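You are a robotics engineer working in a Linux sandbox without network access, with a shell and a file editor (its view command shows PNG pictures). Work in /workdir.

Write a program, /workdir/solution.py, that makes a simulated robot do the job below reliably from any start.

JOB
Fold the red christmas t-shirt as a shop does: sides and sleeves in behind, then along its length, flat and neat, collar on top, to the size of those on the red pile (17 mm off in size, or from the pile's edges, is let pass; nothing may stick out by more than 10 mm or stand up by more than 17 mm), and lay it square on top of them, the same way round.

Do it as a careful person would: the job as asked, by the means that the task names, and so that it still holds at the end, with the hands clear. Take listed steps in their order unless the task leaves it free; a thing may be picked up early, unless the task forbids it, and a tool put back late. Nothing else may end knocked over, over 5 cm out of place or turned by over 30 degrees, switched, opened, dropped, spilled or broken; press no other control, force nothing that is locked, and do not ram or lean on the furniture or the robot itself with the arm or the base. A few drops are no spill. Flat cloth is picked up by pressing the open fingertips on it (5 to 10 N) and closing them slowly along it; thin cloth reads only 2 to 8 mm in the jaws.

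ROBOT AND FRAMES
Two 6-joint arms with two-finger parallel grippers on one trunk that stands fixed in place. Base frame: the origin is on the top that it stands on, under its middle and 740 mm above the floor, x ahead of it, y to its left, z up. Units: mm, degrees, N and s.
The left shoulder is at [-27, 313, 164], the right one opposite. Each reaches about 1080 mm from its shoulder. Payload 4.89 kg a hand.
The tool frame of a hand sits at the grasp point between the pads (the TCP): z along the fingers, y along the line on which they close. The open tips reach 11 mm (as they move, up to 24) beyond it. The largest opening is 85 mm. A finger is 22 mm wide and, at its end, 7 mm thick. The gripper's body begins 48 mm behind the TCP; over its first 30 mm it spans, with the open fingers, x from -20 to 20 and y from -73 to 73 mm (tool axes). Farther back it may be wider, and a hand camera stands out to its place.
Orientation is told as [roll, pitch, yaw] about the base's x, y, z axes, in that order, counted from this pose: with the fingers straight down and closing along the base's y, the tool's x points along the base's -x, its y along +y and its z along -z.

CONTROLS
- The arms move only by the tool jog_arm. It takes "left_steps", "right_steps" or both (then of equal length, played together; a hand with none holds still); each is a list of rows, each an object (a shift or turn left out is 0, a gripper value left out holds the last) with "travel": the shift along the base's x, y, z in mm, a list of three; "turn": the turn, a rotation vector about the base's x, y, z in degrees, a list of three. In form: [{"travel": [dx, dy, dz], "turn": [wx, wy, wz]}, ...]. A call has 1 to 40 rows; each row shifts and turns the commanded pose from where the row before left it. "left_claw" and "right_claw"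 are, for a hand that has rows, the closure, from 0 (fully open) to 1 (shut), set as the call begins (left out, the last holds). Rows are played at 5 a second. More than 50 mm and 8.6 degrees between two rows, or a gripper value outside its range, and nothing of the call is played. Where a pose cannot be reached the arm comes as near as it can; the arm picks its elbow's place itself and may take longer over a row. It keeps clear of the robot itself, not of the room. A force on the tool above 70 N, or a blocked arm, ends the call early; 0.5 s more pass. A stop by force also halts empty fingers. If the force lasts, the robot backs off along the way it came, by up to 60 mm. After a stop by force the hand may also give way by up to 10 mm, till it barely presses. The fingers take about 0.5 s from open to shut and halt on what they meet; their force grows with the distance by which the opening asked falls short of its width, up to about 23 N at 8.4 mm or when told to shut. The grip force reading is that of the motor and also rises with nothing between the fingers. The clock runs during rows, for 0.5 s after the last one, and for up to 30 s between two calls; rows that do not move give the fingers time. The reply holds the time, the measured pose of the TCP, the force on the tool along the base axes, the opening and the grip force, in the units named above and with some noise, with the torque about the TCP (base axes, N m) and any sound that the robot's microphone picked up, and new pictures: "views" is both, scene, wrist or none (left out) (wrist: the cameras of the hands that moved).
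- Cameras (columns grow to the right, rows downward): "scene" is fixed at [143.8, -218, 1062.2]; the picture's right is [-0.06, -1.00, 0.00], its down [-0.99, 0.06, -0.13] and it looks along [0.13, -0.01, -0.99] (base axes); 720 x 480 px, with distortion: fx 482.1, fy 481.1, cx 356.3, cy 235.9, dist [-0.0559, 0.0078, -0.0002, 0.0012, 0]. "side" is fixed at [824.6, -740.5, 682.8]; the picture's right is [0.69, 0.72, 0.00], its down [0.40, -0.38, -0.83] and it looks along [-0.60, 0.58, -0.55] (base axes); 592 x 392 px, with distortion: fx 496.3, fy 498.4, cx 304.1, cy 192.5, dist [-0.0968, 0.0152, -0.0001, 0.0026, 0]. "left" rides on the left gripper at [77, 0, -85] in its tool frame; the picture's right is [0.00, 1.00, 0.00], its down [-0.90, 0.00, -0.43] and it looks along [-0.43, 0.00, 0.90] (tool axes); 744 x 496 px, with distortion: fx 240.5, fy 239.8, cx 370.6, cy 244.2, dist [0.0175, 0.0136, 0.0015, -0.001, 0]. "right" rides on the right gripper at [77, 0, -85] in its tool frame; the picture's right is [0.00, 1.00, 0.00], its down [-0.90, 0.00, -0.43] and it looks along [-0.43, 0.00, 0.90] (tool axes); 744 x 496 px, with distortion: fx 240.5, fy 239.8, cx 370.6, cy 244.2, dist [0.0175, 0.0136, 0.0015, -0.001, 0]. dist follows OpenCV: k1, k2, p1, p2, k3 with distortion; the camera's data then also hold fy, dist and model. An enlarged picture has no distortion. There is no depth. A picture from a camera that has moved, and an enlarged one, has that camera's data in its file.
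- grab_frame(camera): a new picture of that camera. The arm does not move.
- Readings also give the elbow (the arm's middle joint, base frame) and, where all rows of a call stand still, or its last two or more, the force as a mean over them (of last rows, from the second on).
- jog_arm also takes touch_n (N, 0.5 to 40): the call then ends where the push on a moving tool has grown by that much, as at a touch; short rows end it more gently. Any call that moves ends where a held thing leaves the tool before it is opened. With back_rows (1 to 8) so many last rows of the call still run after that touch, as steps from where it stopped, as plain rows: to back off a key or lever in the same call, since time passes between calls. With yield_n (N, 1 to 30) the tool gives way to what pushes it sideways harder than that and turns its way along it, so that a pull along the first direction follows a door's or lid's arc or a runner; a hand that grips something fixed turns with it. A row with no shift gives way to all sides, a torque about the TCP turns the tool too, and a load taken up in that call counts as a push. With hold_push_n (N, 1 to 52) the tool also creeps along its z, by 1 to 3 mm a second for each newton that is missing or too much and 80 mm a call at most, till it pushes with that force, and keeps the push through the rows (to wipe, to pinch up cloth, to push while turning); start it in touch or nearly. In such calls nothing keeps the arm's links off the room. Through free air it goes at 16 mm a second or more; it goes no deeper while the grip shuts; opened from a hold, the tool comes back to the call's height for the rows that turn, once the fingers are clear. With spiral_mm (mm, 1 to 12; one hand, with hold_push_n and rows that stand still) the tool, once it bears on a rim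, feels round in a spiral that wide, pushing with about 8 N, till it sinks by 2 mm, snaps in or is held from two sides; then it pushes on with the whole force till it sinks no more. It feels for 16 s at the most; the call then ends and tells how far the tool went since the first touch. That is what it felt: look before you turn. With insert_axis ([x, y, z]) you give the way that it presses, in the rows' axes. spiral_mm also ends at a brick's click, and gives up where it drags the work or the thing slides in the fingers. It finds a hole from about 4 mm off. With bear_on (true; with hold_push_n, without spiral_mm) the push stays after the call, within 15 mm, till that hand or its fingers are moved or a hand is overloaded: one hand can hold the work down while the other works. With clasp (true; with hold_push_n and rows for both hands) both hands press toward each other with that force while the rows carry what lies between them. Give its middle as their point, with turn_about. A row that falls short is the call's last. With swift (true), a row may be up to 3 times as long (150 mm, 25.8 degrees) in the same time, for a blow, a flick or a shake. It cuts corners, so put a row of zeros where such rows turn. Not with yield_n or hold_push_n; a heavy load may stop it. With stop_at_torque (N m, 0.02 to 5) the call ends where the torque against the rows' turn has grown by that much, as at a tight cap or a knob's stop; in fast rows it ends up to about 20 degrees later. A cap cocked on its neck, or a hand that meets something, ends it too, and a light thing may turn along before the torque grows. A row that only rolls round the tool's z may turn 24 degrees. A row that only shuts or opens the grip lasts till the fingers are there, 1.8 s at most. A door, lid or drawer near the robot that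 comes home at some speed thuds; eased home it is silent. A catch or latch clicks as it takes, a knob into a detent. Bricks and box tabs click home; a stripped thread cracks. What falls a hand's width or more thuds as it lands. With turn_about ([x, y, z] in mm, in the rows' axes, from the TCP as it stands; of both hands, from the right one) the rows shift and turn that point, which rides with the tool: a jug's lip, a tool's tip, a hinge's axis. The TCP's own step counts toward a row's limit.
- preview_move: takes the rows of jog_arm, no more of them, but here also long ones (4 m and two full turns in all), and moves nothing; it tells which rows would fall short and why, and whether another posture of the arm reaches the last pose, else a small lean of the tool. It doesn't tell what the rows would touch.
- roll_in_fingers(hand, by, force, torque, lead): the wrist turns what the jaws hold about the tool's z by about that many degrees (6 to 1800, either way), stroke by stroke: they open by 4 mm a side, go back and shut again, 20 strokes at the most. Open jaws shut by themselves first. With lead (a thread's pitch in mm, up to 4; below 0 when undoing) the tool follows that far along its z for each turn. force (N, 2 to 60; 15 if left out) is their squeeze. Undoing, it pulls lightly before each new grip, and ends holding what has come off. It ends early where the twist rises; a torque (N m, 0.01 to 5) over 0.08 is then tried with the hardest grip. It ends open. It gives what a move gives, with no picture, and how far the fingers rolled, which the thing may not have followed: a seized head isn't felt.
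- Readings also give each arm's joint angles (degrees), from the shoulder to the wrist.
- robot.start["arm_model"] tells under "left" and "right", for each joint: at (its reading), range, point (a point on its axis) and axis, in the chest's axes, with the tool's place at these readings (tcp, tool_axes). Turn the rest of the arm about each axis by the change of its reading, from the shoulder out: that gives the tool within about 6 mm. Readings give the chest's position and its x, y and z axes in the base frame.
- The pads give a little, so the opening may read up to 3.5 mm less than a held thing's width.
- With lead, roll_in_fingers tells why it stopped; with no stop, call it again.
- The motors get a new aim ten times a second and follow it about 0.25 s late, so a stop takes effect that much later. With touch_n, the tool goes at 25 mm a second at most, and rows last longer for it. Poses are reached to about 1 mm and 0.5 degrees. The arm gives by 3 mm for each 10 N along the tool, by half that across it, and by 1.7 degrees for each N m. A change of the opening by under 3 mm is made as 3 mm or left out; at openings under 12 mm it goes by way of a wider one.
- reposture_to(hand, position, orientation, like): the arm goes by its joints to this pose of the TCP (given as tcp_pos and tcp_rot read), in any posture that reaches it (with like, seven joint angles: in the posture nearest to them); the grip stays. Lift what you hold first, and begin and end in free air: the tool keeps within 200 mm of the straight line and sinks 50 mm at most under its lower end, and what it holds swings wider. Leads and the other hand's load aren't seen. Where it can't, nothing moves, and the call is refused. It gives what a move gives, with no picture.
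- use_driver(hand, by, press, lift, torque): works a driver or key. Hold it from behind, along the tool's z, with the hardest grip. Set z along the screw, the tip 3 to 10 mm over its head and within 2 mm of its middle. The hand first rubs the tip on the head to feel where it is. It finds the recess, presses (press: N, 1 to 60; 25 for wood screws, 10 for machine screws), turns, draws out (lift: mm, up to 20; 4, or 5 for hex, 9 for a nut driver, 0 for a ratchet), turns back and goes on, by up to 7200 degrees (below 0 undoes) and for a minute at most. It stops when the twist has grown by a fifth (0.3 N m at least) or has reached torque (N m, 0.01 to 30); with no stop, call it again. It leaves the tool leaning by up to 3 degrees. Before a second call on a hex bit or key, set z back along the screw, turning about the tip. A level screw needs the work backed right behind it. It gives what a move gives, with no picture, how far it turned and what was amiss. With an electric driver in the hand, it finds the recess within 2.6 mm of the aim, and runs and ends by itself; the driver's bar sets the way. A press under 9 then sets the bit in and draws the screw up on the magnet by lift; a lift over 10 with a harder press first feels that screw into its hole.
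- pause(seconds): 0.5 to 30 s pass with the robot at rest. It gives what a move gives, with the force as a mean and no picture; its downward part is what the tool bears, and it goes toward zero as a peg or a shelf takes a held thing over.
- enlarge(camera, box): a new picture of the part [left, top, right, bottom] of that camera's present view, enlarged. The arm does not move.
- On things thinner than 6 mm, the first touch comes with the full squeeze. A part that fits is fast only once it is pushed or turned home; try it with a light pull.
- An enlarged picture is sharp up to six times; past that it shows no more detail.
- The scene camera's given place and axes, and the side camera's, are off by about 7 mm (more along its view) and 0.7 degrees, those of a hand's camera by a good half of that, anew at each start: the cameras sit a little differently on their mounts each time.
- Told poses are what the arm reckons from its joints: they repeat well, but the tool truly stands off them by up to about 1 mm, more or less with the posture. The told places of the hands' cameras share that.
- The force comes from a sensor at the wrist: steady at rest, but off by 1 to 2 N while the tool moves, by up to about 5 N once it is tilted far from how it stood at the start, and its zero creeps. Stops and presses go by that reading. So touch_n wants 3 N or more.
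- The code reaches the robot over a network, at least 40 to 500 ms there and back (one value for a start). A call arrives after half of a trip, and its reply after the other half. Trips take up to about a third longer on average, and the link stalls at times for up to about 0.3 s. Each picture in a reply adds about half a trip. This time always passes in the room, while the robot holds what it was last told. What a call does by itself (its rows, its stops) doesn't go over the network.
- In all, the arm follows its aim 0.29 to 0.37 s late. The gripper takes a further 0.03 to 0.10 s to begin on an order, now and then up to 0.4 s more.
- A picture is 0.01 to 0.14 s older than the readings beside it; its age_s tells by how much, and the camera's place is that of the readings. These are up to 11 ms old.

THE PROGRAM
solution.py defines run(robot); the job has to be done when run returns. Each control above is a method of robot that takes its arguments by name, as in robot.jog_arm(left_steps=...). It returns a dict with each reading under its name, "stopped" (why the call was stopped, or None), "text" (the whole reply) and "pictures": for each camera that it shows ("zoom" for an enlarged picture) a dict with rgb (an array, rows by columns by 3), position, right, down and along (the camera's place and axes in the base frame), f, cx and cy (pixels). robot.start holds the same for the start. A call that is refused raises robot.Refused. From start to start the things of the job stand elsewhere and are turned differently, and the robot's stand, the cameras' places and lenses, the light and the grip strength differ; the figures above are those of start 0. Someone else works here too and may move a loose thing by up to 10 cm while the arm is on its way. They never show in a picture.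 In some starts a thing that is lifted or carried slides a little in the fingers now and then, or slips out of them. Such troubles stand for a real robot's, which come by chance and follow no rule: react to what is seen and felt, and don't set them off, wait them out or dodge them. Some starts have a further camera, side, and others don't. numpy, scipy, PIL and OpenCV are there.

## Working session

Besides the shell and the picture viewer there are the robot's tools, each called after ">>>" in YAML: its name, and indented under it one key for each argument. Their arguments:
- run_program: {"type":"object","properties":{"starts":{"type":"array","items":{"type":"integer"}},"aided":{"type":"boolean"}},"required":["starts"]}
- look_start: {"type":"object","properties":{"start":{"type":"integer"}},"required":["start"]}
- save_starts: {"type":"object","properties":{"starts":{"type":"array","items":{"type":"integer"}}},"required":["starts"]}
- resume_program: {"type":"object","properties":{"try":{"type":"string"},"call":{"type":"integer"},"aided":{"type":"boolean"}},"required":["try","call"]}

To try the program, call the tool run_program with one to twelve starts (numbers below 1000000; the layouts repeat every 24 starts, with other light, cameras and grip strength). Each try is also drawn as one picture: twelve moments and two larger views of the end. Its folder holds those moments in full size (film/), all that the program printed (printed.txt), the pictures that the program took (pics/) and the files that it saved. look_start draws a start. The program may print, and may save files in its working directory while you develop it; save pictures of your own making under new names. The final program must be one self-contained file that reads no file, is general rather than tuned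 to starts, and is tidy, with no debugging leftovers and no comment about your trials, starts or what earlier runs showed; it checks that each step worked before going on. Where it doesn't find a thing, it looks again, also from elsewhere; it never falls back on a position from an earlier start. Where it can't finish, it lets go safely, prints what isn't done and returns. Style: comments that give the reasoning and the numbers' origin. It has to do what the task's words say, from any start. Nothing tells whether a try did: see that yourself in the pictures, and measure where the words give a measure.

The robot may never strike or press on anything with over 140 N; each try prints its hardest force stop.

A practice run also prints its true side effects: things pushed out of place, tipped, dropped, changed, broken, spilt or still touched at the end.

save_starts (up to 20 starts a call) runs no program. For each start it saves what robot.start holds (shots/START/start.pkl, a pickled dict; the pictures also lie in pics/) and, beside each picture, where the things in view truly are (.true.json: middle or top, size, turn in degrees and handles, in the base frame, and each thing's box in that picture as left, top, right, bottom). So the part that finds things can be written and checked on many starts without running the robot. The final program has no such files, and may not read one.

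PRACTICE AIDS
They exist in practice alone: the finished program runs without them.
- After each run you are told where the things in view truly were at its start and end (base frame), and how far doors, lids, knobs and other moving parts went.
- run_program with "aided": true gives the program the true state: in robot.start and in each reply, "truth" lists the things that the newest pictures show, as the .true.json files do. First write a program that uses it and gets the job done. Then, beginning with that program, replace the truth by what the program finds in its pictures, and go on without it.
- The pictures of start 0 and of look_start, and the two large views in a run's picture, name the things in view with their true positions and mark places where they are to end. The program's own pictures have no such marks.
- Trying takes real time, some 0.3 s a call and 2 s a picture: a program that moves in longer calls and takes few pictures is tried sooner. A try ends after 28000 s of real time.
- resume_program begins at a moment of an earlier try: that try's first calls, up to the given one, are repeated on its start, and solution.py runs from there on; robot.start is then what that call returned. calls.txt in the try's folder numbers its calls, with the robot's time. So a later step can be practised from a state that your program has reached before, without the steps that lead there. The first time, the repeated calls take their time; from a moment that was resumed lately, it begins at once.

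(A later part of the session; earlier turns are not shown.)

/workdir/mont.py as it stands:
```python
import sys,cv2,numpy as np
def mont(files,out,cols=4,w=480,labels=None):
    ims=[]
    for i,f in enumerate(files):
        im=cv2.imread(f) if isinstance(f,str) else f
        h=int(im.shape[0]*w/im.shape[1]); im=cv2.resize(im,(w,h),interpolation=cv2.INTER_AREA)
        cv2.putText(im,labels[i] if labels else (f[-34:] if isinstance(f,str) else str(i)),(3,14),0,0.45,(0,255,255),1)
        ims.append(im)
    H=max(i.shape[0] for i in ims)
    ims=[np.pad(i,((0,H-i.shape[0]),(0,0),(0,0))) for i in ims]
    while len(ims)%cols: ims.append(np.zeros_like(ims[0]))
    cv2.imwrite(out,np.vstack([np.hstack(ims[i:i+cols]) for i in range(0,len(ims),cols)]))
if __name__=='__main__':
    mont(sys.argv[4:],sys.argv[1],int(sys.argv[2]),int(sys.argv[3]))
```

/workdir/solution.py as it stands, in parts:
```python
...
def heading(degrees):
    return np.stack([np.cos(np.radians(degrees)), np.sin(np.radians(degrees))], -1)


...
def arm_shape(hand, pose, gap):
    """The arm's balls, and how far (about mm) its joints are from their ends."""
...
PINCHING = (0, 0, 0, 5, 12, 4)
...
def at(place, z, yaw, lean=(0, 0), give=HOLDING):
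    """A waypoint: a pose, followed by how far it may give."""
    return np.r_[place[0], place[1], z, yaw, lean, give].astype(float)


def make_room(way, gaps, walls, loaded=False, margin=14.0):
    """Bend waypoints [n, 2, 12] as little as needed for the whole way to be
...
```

View /workdir/v/m.png

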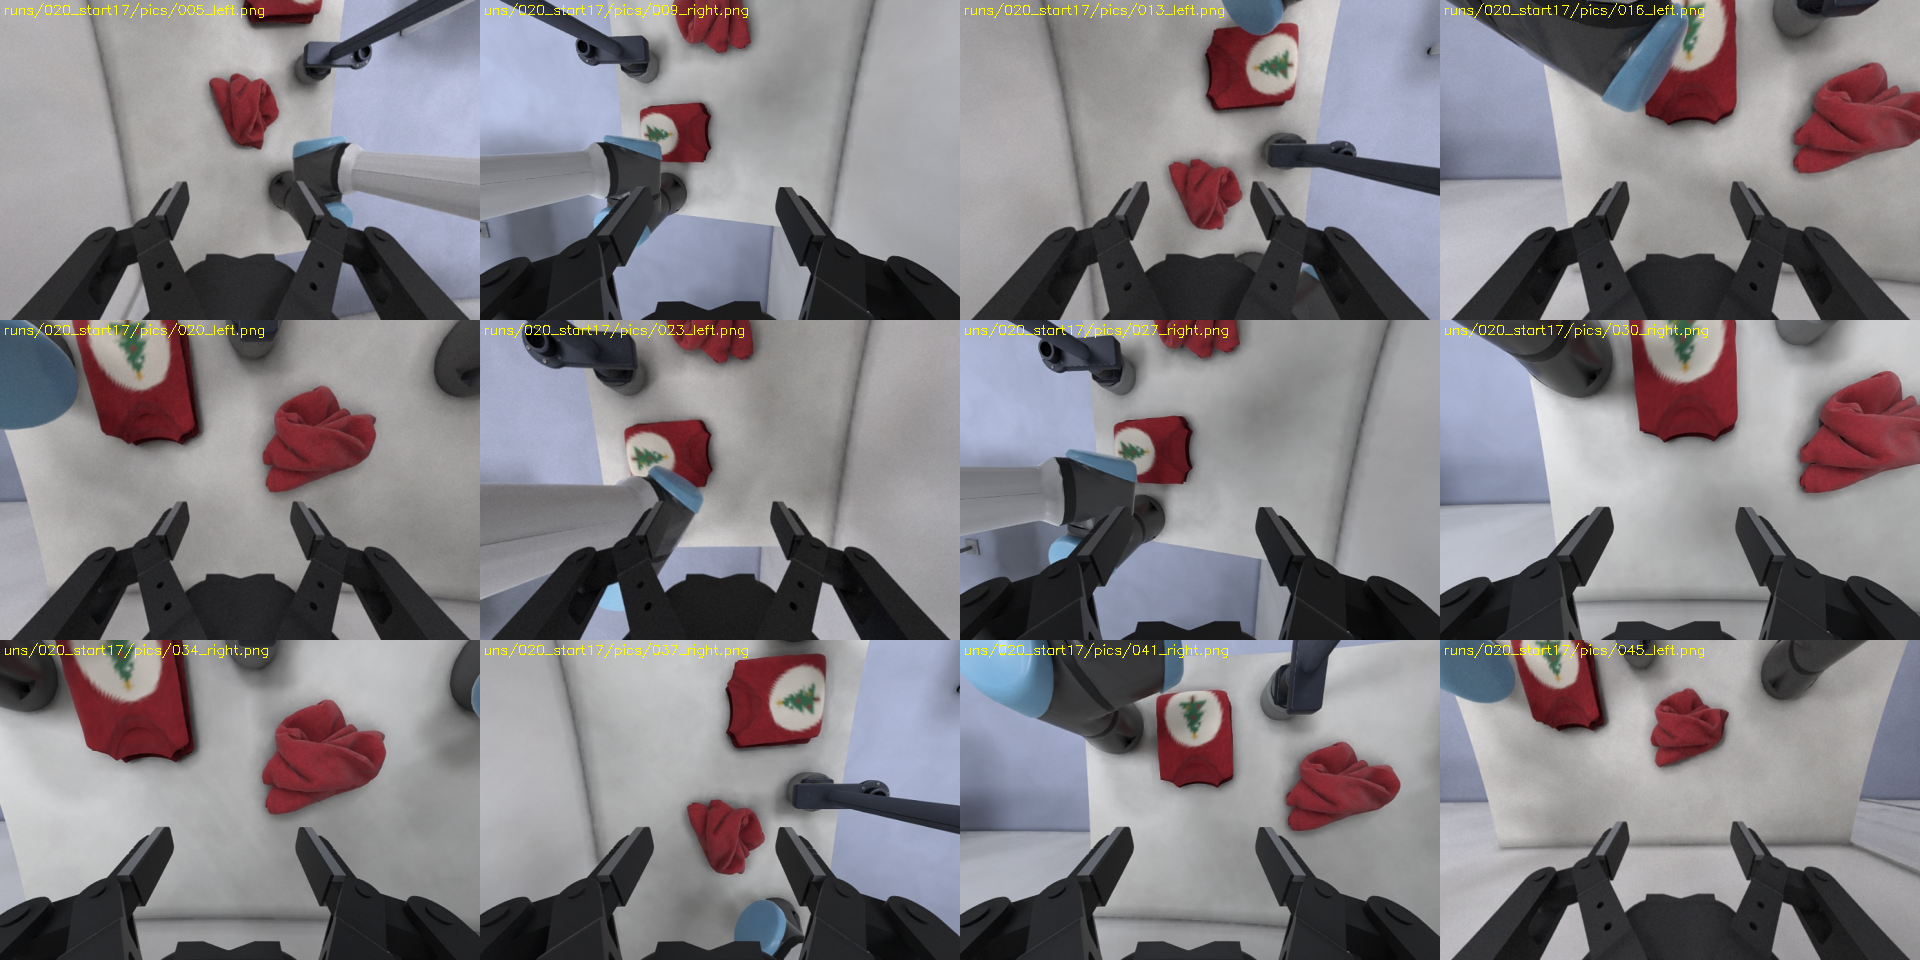

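```bash
cd /workdir && cat > t16.py <<'E'
import sys,os,numpy as np
os.makedirs('/tmp/f_start0',exist_ok=True); src=open('solution.py').read(); os.chdir('/tmp/f_start0'); exec(src)
walls=[(np.array([1.0,0,0]),2000),(np.array([-1.0,0,0]),205.0)]
for rot in (0,-25,-45):
  print('rot',rot)
  for y in (-280,-320,-360,-400):
    row=[]
    for x in (190,210,230,250,270,290):
        best=None
        for flip in (0,180,-180):
            yaw=18+rot+90+flip
            way=np.array([[at((140,40),0,108,give=PINCHING),at((x,y),0,yaw,give=(0,0,0,5,12,3))]])
            if arm_shape(1,way[:,1,:6],30)[1][:,2].min()<-70: continue
            p,c,r=make_room(way,[30,30],walls)
            if best is None or c<best[0]: best=c,r,p[0,1],yaw
        c,r,p,yaw=best; l=heading(p[3]+np.array([0,90]))@p[4:]
        row.append(f"{abs(l[0]):3.0f}/{abs(l[1]):2.0f} y{p[3]-yaw:+3.0f}")
    print(y,' | '.join(row))
E
python3 t16.py
```

```text
rot 0
-280  25/ 2 y -0 |  23/ 2 y +0 |  19/ 2 y -0 |  14/ 2 y +0 |   7/ 2 y -0 |   0/ 0 y +0
-320  38/ 3 y -0 |  36/ 3 y +0 |  32/ 3 y +0 |  27/ 4 y +0 |   2/ 7 y +0 |   1/ 3 y -0
-360  43/11 y +4 |  43/ 7 y -1 |  37/ 3 y -0 |  29/ 3 y -0 |  21/ 3 y +0 |  13/ 2 y -0
-400  39/12 y -1 |  34/ 8 y -4 |  31/ 4 y -2 |  26/ 2 y -0 |  20/ 2 y -0 |  13/ 1 y +0
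rot -25
-280  18/ 1 y +0 |  15/ 1 y -0 |  12/ 1 y -0 |   9/ 1 y -0 |   5/ 0 y -0 |   0/ 0 y +0
-320  27/ 1 y -0 |  24/ 2 y +0 |  20/ 1 y +0 |  16/ 1 y -0 |  11/ 1 y +0 |   6/ 1 y -0
-360  37/ 2 y -0 |  34/ 2 y +0 |  30/ 2 y +0 |  25/ 2 y +0 |  19/ 2 y +0 |  12/ 2 y +0
-400  46/ 1 y -6 |  44/ 4 y +0 |  40/ 3 y -0 |  34/ 3 y +0 |  27/ 3 y -0 |  18/ 3 y -0
rot -45
-280  15/ 0 y -0 |  13/ 0 y -0 |  10/ 0 y +0 |   7/ 0 y +0 |   4/ 0 y -0 |   0/ 0 y +0
-320  23/ 1 y +0 |  19/ 1 y -0 |  16/ 1 y +0 |  12/ 1 y +0 |   9/ 0 y +0 |   4/ 0 y +0
-360  30/ 2 y -0 |  26/ 2 y +0 |  22/ 1 y +0 |  18/ 1 y +0 |  13/ 1 y +0 |   8/ 1 y +0
-400  38/ 1 y -2 |  34/ 2 y -0 |  29/ 2 y -0 |  24/ 2 y +0 |  18/ 1 y -0 |  12/ 1 y +0
```

```bash
cd /workdir && python3 mont.py v/m.png 4 480 runs/020_start8/s11_shirt.png runs/020_start1/s10_shirt.png runs/020_start10/s08_shirt.png runs/020_start15/s13_shirt.png runs/020_start9/s10_shirt.png runs/020_start22/s13_shirt.png runs/020_start19/s06_shirt.png runs/020_start0/s07_shirt.png; grep -H "^wipes\|^hv\|^span" runs/020_start{8,1,10,15,9,22,19,0}/log.txt | sed 's/runs.020_//; s/.log.txt//' | tr '\n' ' ' | sed 's/start[0-9]*:wipes/wipes/g; s/start[0-9]*:span/span/g' | cut -c1-2500
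```

```text
span 439.1 span 511.2 span 495.6 span 497.1 start8:hv 1 span 312.1 wipes [35, 35] span 450.5 span 420.5 span 502.4 start1:hv 1 span 300.4 wipes [35, 35] start1:hv 1 span 313.8 wipes [35, 35] start1:hv 1 span 316.2 wipes [35, 35] span 411.8 span 512.8 span 465.2 span 416.7 start10:hv 2 span 314.7 wipes [40, 40] start10:hv 1 span 319.8 wipes [35, 35] start10:hv 3 span 309.6 wipes [40, 40] span 383.8 span 501.5 span 475.0 start15:hv 4 span 311.0 wipes [40, 40] span 485.7 start15:hv 4 span 255.5 wipes [40, 35] span 476.5 span 385.9 start15:hv 4 span 311.2 wipes [40, 40] start15:hv 3 span 303.0 wipes [40, 40] start15:hv 2 span 458.1 start9:hv 4 span 300.7 wipes [40, 40] start9:hv 4 span 536.3 span 482.0 start9:hv 4 span 301.0 wipes [40, 40] span 498.7 span 491.2 span 474.2 span 493.4 start22:hv 1 span 483.7 start22:hv 1 span 318.2 wipes [35, 35] start22:hv 2 span 317.1 wipes [40, 40] span 466.2 span 454.8 start19:hv 2 span 306.0 wipes [40, 0] start19:hv 2 span 303.0 wipes [40, 40] span 506.1 span 415.1 start19:hv 2 span 302.7 wipes [40, 0] start19:hv 2 span 305.3 wipes [40, 40] start19:hv 2 span 309.8 wipes [40, 0] span 469.9 span 468.6 start0:hv 2 span 305.0 wipes [40, 40] start0:hv 1 span 319.8 wipes [35, 35] start0:hv 3 span 318.7 wipes [40, 40] 
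```

View /workdir/v/m.png

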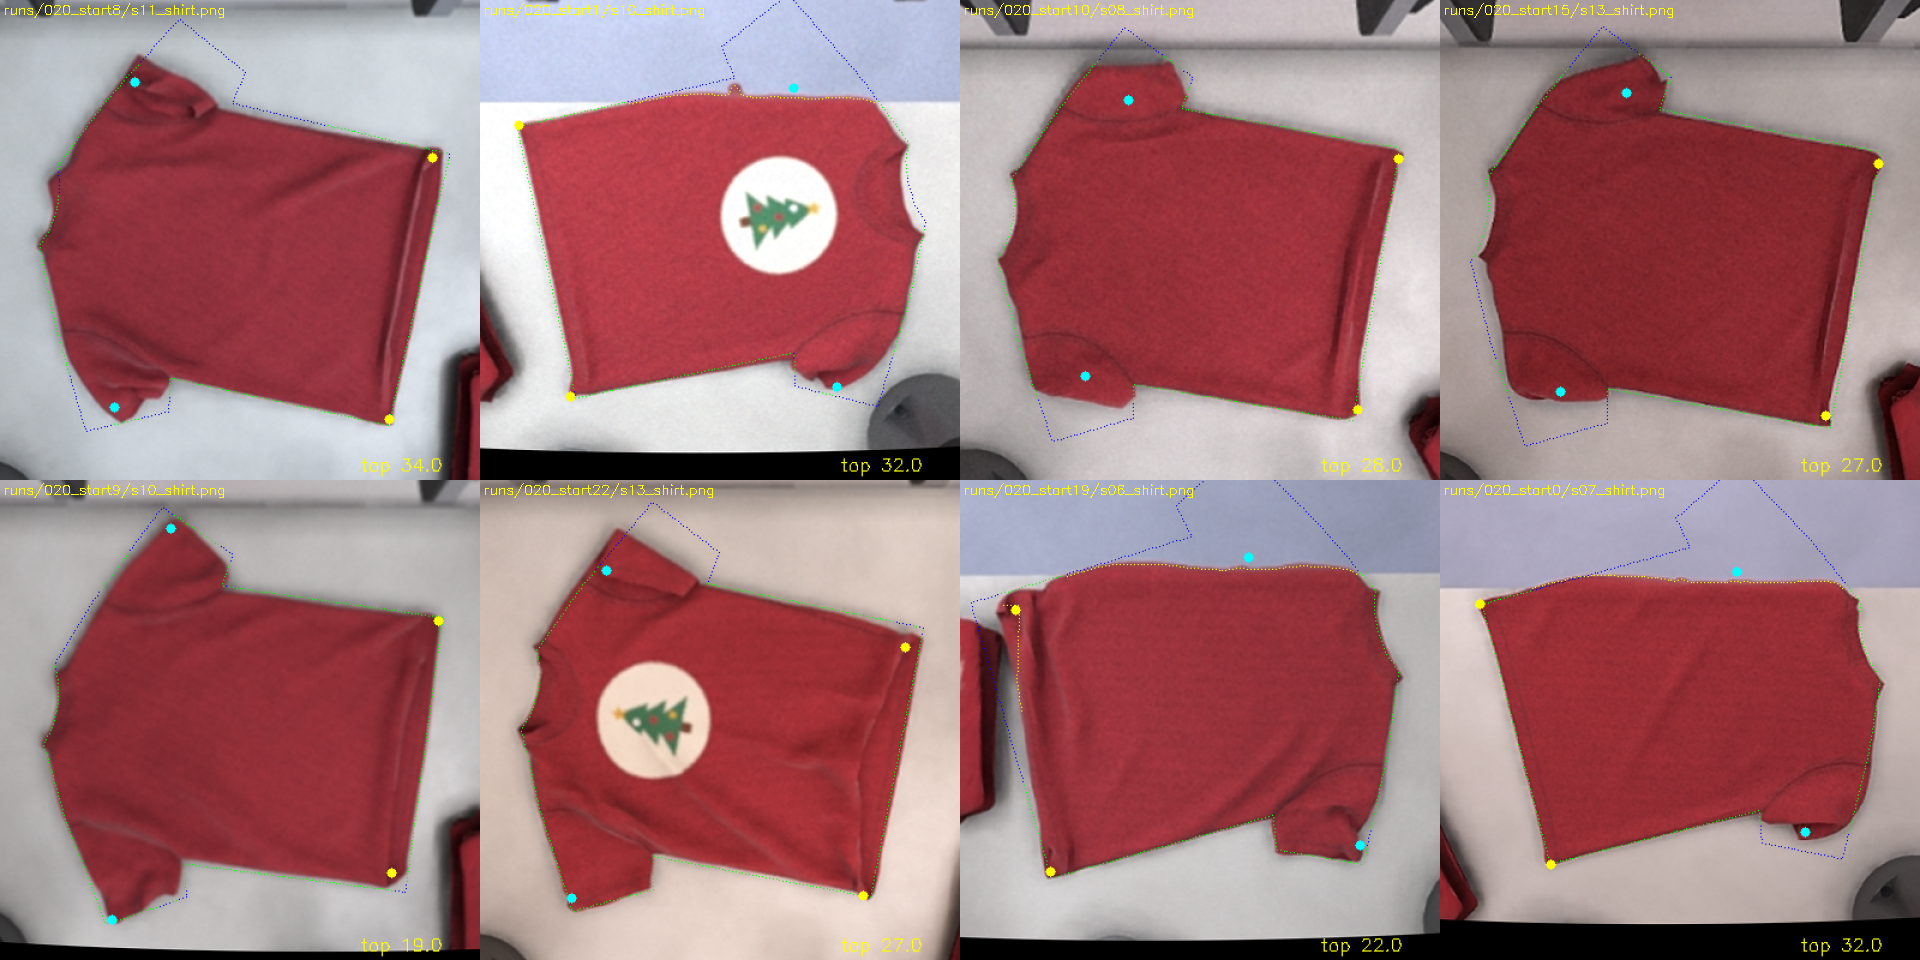

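```bash
cd /workdir; ls; wc -l src/*; cat src/a_head.py src/b_arm.py
```

```text
arm.py
build.sh
coll.py
dbg.py
dry.sh
e1.py
e10.py
e2.py
e3.py
e4.py
e5.py
e6.py
e7.py
e8.py
e9.py
ed.py
fake.py
fit.pkl
fit0.py
fit1.py
fit2.py
last.sh
lg.py
lib0.py
lib1.py
lib2.py
mont.py
pics
runs
sheet.py
shots
solution.py
src
src_018
start0
t1.py
t10.py
t11.py
t12.py
t13.py
t14.py
t15.py
t16.py
t2.py
t3.py
t4.py
t5.py
t6.py
t7.py
t8.py
t9.py
tr.sh
util.py
v
   46 src/a_head.py
  199 src/b_arm.py
  267 src/c_move.py
  233 src/d_see.py
   50 src/dev.py
  210 src/e_table.py
  283 src/f_spread.py
  238 src/g_fold.py
   36 src/h_job.py
    8 src/par.py
   15 src/z_dev.py
 1585 total
import contextlib
import itertools
from collections import namedtuple

import cv2
import numpy as np
from scipy import ndimage, optimize, spatial
from scipy.spatial.transform import Rotation

HANDS = ("left", "right")
UP = np.array([0.0, 0.0, 1.0])


class Trouble(Exception):
    """A step did not work; the caller looks again and decides anew."""


class Missed(Trouble):
    """The fingers caught no cloth and have left it as it lay."""


def unit(v):
    v = np.asarray(v, float)
    return v / (np.linalg.norm(v, axis=-1, keepdims=True) + 1e-9)


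def heading(degrees):
    return np.stack([np.cos(np.radians(degrees)), np.sin(np.radians(degrees))], -1)


def angle(v):
    return np.degrees(np.arctan2(v[..., 1], v[..., 0]))


def wrap(degrees):
    return (degrees + 180) % 360 - 180


def across(v):
    """v turned a quarter turn anticlockwise."""
    return np.stack([-v[..., 1], v[..., 0]], -1)


def length(v):
    return np.linalg.norm(v, axis=-1)


# ---------------------------------------------------------------------------
# The arms' shape. A hand's pose is six numbers: the place of the shut
# fingertips, the yaw, and the lean (degrees towards x and y) of the wrist.
# ---------------------------------------------------------------------------

TIP = 24.0                      # shut fingertips beyond the TCP (data sheet)
BASES = np.array([[60.0, 420.0, 0.0], [60.0, -420.0, 0.0]])
# Link lengths as robot.start["arm_model"] gives them.
SHOULDER_Z, UPPER_ARM, FOREARM, WRIST_OFFSET, WRIST_LINK, TOOL_LINK = 164, 425, 392.2, 133.3, 100, 242


def tool_axes(pose):
    yaw, lean = np.radians(pose[..., 3]), np.radians(pose[..., 4:6])
    tilt = length(lean)[..., None] + 1e-9
    k = np.concatenate([across(lean), 0 * tilt], -1) / tilt

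    def tilted(x, y):
        v = np.stack([x, y, 0 * x], -1)
        along = (k * v).sum(-1, keepdims=True)
        return v * np.cos(tilt) + np.cross(k, v) * np.sin(tilt) + k * along * (1 - np.cos(tilt))

    x, y = tilted(-np.cos(yaw), -np.sin(yaw)), tilted(-np.sin(yaw), np.cos(yaw))
    return x, y, np.cross(x, y)


def tcp_frame(pose):
    """The TCP's place, and its turn counted from the fingers-down pose."""
    x, y, z = tool_axes(pose)
    return pose[..., :3] - TIP * z, Rotation.from_matrix(np.stack([-x, y, -z], -1))


# Each link is a row of balls: (name, radius, count). The radii are those at
# which preview_move begins to report that the arm would meet the robot.
LINKS = [("shoulder", 90, 2), ("upper", 70, 8), ("elbow", 55, 3), ("forearm", 48, 9),
         ("wrist1", 44, 4), ("wrist2", 44, 3), ("wrist3", 44, 3), ("body", 38, 2),
         ("knuckles", 15, 5), ("finger", 11, 3), ("finger", 11, 3), ("camera", 15, 2),
         ("load", 0, 3)]
BALL_LINK = np.array([name for name, _, n in LINKS for _ in range(n)])
BALL_RADIUS = np.array([float(r) for _, r, n in LINKS for _ in range(n)])
# The robot's fixed parts: both bases, and the foot, bracket and pole between them.
STAND = [((60, 420, 20), (60, 420, 175), 100, 3), ((60, -420, 20), (60, -420, 175), 100, 3),
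         ((0, 0, 10), (0, 0, 50), 55, 2), ((-80, 0, 78), (25, 0, 78), 28, 4),
         ((-8, 0, 80), (-200, 0, 790), 38, 18)]
STAND_BALLS = np.concatenate([np.linspace(a, b, n) for a, b, _, n in STAND])
STAND_RADIUS = np.array([float(r) for _, _, r, n in STAND for _ in range(n)])


def arm_shape(hand, pose, gap):
    """The arm's balls, and how far (about mm) its joints are from their ends."""
    x, y, z = tool_axes(pose)
    side = (-1, 1)[hand]
    tcp = pose[..., :3] - TIP * z
    wrist3 = tcp - TOOL_LINK * z
    out = (wrist3 - BASES[hand])[..., :2]
    swing = angle(out) - side * np.degrees(np.arcsin(np.minimum(WRIST_OFFSET / length(out), 1)))
    ahead = np.concatenate([heading(swing), 0 * swing[..., None]], -1)
    inward = side * np.cross(UP, ahead)
    link = unit(side * np.cross(z, inward))
    wrist2 = wrist3 - WRIST_LINK * link
    shoulder = BASES[hand] + SHOULDER_Z * UP + 0 * tcp
    far, high = ((wrist2 - shoulder) * ahead).sum(-1), (wrist2 - shoulder)[..., 2]
    reach = np.hypot(far, high)
    rise = np.arctan2(high, far) + np.arccos(np.clip(
        (UPPER_ARM ** 2 + reach ** 2 - FOREARM ** 2) / (2 * UPPER_ARM * reach), -1, 1))
    elbow = shoulder + UPPER_ARM * (np.cos(rise)[..., None] * ahead + np.sin(rise)[..., None] * UP)
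    wrist1 = wrist2 - WRIST_OFFSET * inward
    roll = np.degrees(np.arctan2(-(y * link).sum(-1), -(x * link).sum(-1)))
    roll = pose[..., 3] - swing + wrap(roll - pose[..., 3] + swing)
    knuckle, finger, end = (42 + 18 * gap / 85) * y, (gap / 2 + 6) * y, (12 - 12 * gap / 85) * z
    ends = [(shoulder + 70 * inward, shoulder + 142 * inward),
            (shoulder + 138 * inward, elbow + 138 * inward),
            (elbow + 150 * inward, elbow + 7 * inward), (elbow + 7 * inward, wrist1 + 7 * inward),
            (wrist1 - 10 * inward, wrist2), (wrist2 - 20 * link, wrist3 - 30 * link),
            (wrist3 - 15 * z, tcp - 165 * z), (tcp - 130 * z, tcp - 95 * z),
            (tcp - 63 * z - knuckle, tcp - 63 * z + knuckle),
            (tcp - 35 * z + finger, tcp + end + finger), (tcp - 35 * z - finger, tcp + end - finger),
            (tcp + 80 * x - 92 * z, tcp + 50 * x - 110 * z), (pose[..., :3] - 40 * UP, pose[..., :3] - 140 * UP)]
    balls = np.concatenate([np.linspace(a, b, n, axis=-2) for (a, b), (_, _, n) in zip(ends, LINKS)], -2)
    # A nearly straight elbow is slow, and the last joint ends at 175 degrees.
    slack = np.stack([810 - reach, reach - 130, 2 * (172 - np.abs(roll)), 2 * (165 - np.abs(swing))], -1)
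    return balls, slack


def least_distances(loaded):
    """For each ball of the arms, how near each ball of the robot may come.
    The load is the folded shirt that hangs under a hand."""
    n = len(BALL_RADIUS)
    least = np.tile(BALL_RADIUS, 2)[:, None] + np.r_[BALL_RADIUS, BALL_RADIUS, STAND_RADIUS]
    root, load = np.isin(BALL_LINK, ("shoulder", "upper")), BALL_LINK == "load"
    arm = root | np.isin(BALL_LINK, ("elbow", "forearm"))
    hand = ~arm & ~load & (BALL_LINK != "wrist1")
    tested = np.zeros(least.shape, bool)
    tested[:n, n:2 * n] = np.outer(~load, ~load) | loaded * (np.outer(load, root) | np.outer(root, load))
    for k in (0, n):
        tested[k:k + n, k:k + n] = np.outer(hand | loaded * load, root)
        tested[k:k + n, 2 * n:] = (~root & ~load)[:, None]
    # Two arms that move together lag unequally; the long links sweep widest.
    least[:n, n:2 * n] += 10 + 25 * np.logical_or.outer(*[arm & ~root] * 2)
    least[np.tile(load, 2)] -= 12   # cloth needs none of the margin that the robot keeps
    return np.where(tested, least, -1e3)


LEAST = least_distances(False), least_distances(True)
MAY_TOUCH = np.tile(np.isin(BALL_LINK, ("finger", "load")), 2)


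def crowding(poses, gaps, walls, loaded, margin):
    """For pairs of poses [n, 2, 6]: a penalty for links that come nearer than
    the margin to anything, its slope by each pose, and each pair's least room."""
    nudged = poses[None] + 0.1 * np.r_[np.zeros((1, 6)), np.eye(6)][:, None, None]
    shapes = [arm_shape(h, nudged[:, :, h], gaps[h]) for h in (0, 1)]
    balls = np.concatenate([s[0][0] for s in shapes], 1)
    count, n = balls.shape[:2]
    others = np.concatenate([balls, np.broadcast_to(STAND_BALLS, (count,) + STAND_BALLS.shape)], 1)
    square = ((balls ** 2).sum(-1)[:, :, None] + (others ** 2).sum(-1)[:, None]
              - 2 * balls @ others.transpose(0, 2, 1))
    s, i, j = np.nonzero(square < np.maximum(LEAST[loaded] + margin, 0) ** 2 - 1e-3)
    apart = balls[s, i] - others[s, j]
    depth = LEAST[loaded][i, j] + margin - length(apart)
    push = np.zeros(others.shape)
    np.add.at(push, (s, i), -2 * depth[:, None] * unit(apart))
    np.add.at(push, (s, j), 2 * depth[:, None] * unit(apart))
    push, penalty, worst = push[:, :n], (depth ** 2).sum(), np.zeros(count)
    np.maximum.at(worst, s, depth)
    radius = np.tile(BALL_RADIUS, 2)
    for normal, offset in walls + [(-UP, 0.0)]:
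        depth = np.maximum(balls @ normal + radius + margin - offset, 0)
        if normal[2]:
            depth[:, MAY_TOUCH] = 0
        push += 2 * depth[..., None] * normal
        penalty, worst = penalty + (depth ** 2).sum(), np.maximum(worst, depth.max(1))
    slope = np.zeros(poses.shape)
    for h, (moved, slack) in enumerate(shapes):
        depth = np.maximum(margin - slack[0], 0)
        penalty, worst = penalty + (depth ** 2).sum(), np.maximum(worst, depth.max(1))
        slope[:, h] = 10 * (np.einsum("ksbx,sbx->sk", moved[1:] - moved[0], push[:, h * n // 2:(h + 1) * n // 2])
                            - np.einsum("ksb,sb->sk", slack[1:] - slack[0], 2 * depth))
    return penalty, slope, margin - worst


# How far a waypoint may give to make room, at the same cost each: mm in x, y,
# z, then degrees of yaw, of lean across and of lean along the closing line.
PINCHING = (0, 0, 0, 5, 12, 4)
HOLDING = (0, 0, 0, 5, 15, 15)
ALOFT = (0, 0, 0, 12, 30, 30)
VIEWING = (25, 25, 15, 15, 5, 5)
PASSING = (100, 100, 30, 60, 30, 30)
IDLE = (150, 150, 80, 90, 30, 30)


def at(place, z, yaw, lean=(0, 0), give=HOLDING):
    """A waypoint: a pose, followed by how far it may give."""
    return np.r_[place[0], place[1], z, yaw, lean, give].astype(float)


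def make_room(way, gaps, walls, loaded=False, margin=14.0):
    """Bend waypoints [n, 2, 12] as little as needed for the whole way to be
    free. Gives the poses, the cost of the bending and the least room."""
    wish, count = way[..., :6], len(way)
    basis = np.einsum("nhk,kl->nhkl", way[..., 6:], np.eye(6))
    basis[..., 4, 4:] = way[..., 10:11] * heading(wish[..., 3])
    basis[..., 5, 4:] = way[..., 11:12] * heading(wish[..., 3] + 90)
    step = np.diff(wish, axis=0)
    travel = length(step[..., :3]) + 2 * length(step[..., 3:])
    along = np.concatenate([[0]] + [k + np.arange(1, m + 1) / m for k, m in
                                    enumerate(np.ceil(travel.max(1) / 70 + 0.1))])
    blend = np.maximum(1 - np.abs(along[:, None] - np.arange(count)), 0)
    # A change of 10 degrees in 100 mm costs as much as one unit of give.
    stiff = np.r_[0, 0, 0, 0.3, 1, 1] / (travel[..., None] + 10)

    def bent(x):
        return np.einsum("nhk,nhkl->nhl", x.reshape(count, 2, 6), basis)

    def cost(x):
        bend = bent(x)
        penalty, slope, _ = crowding(np.einsum("sn,nhk->shk", blend, wish + bend), gaps, walls, loaded, margin)
        slope = np.einsum("sn,shk->nhk", blend, slope) / 4
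        change = np.diff(bend, axis=0)
        slope[1:] += 2 * stiff * change
        slope[:-1] -= 2 * stiff * change
        return (x @ x + penalty / 4 + (stiff * change ** 2).sum(),
                2 * x + np.einsum("nhl,nhkl->nhk", slope, basis).ravel())

    # Close to its own base an arm has to lean outwards, so the search starts there;
    # with a load, also towards the other arm, which swings the shoulder out of its way.
    out = wish[..., :2] - BASES[:, :2]
    lean = unit(out + (100, 0) - loaded * BASES[:, :2]) * np.maximum(300 + 50 * loaded - length(out), 0)[..., None] / 5
    first = np.zeros(wish.shape)
    first[..., 4:] = np.einsum("nhkl,nhl->nhk", basis[..., 4:, 4:], lean) / np.maximum(way[..., 10:], 15) ** 2
    first = first.ravel() if loaded else min(first.ravel(), 0 * first.ravel(), key=lambda x: cost(x)[0])
    best = optimize.minimize(cost, first, jac=True, method="L-BFGS-B",
                             options={"maxiter": 90, "ftol": 1e-4})
    poses = wish + bent(best.x)
    room = crowding(np.einsum("sn,nhk->shk", blend, poses), gaps, walls, loaded, margin)[2]
    if not way[0, :, 6:].any():     # from a tight place, any way that is no tighter will do
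        room = room - min(room[0] - 1, 0)
    return poses, best.fun, room.min()
```

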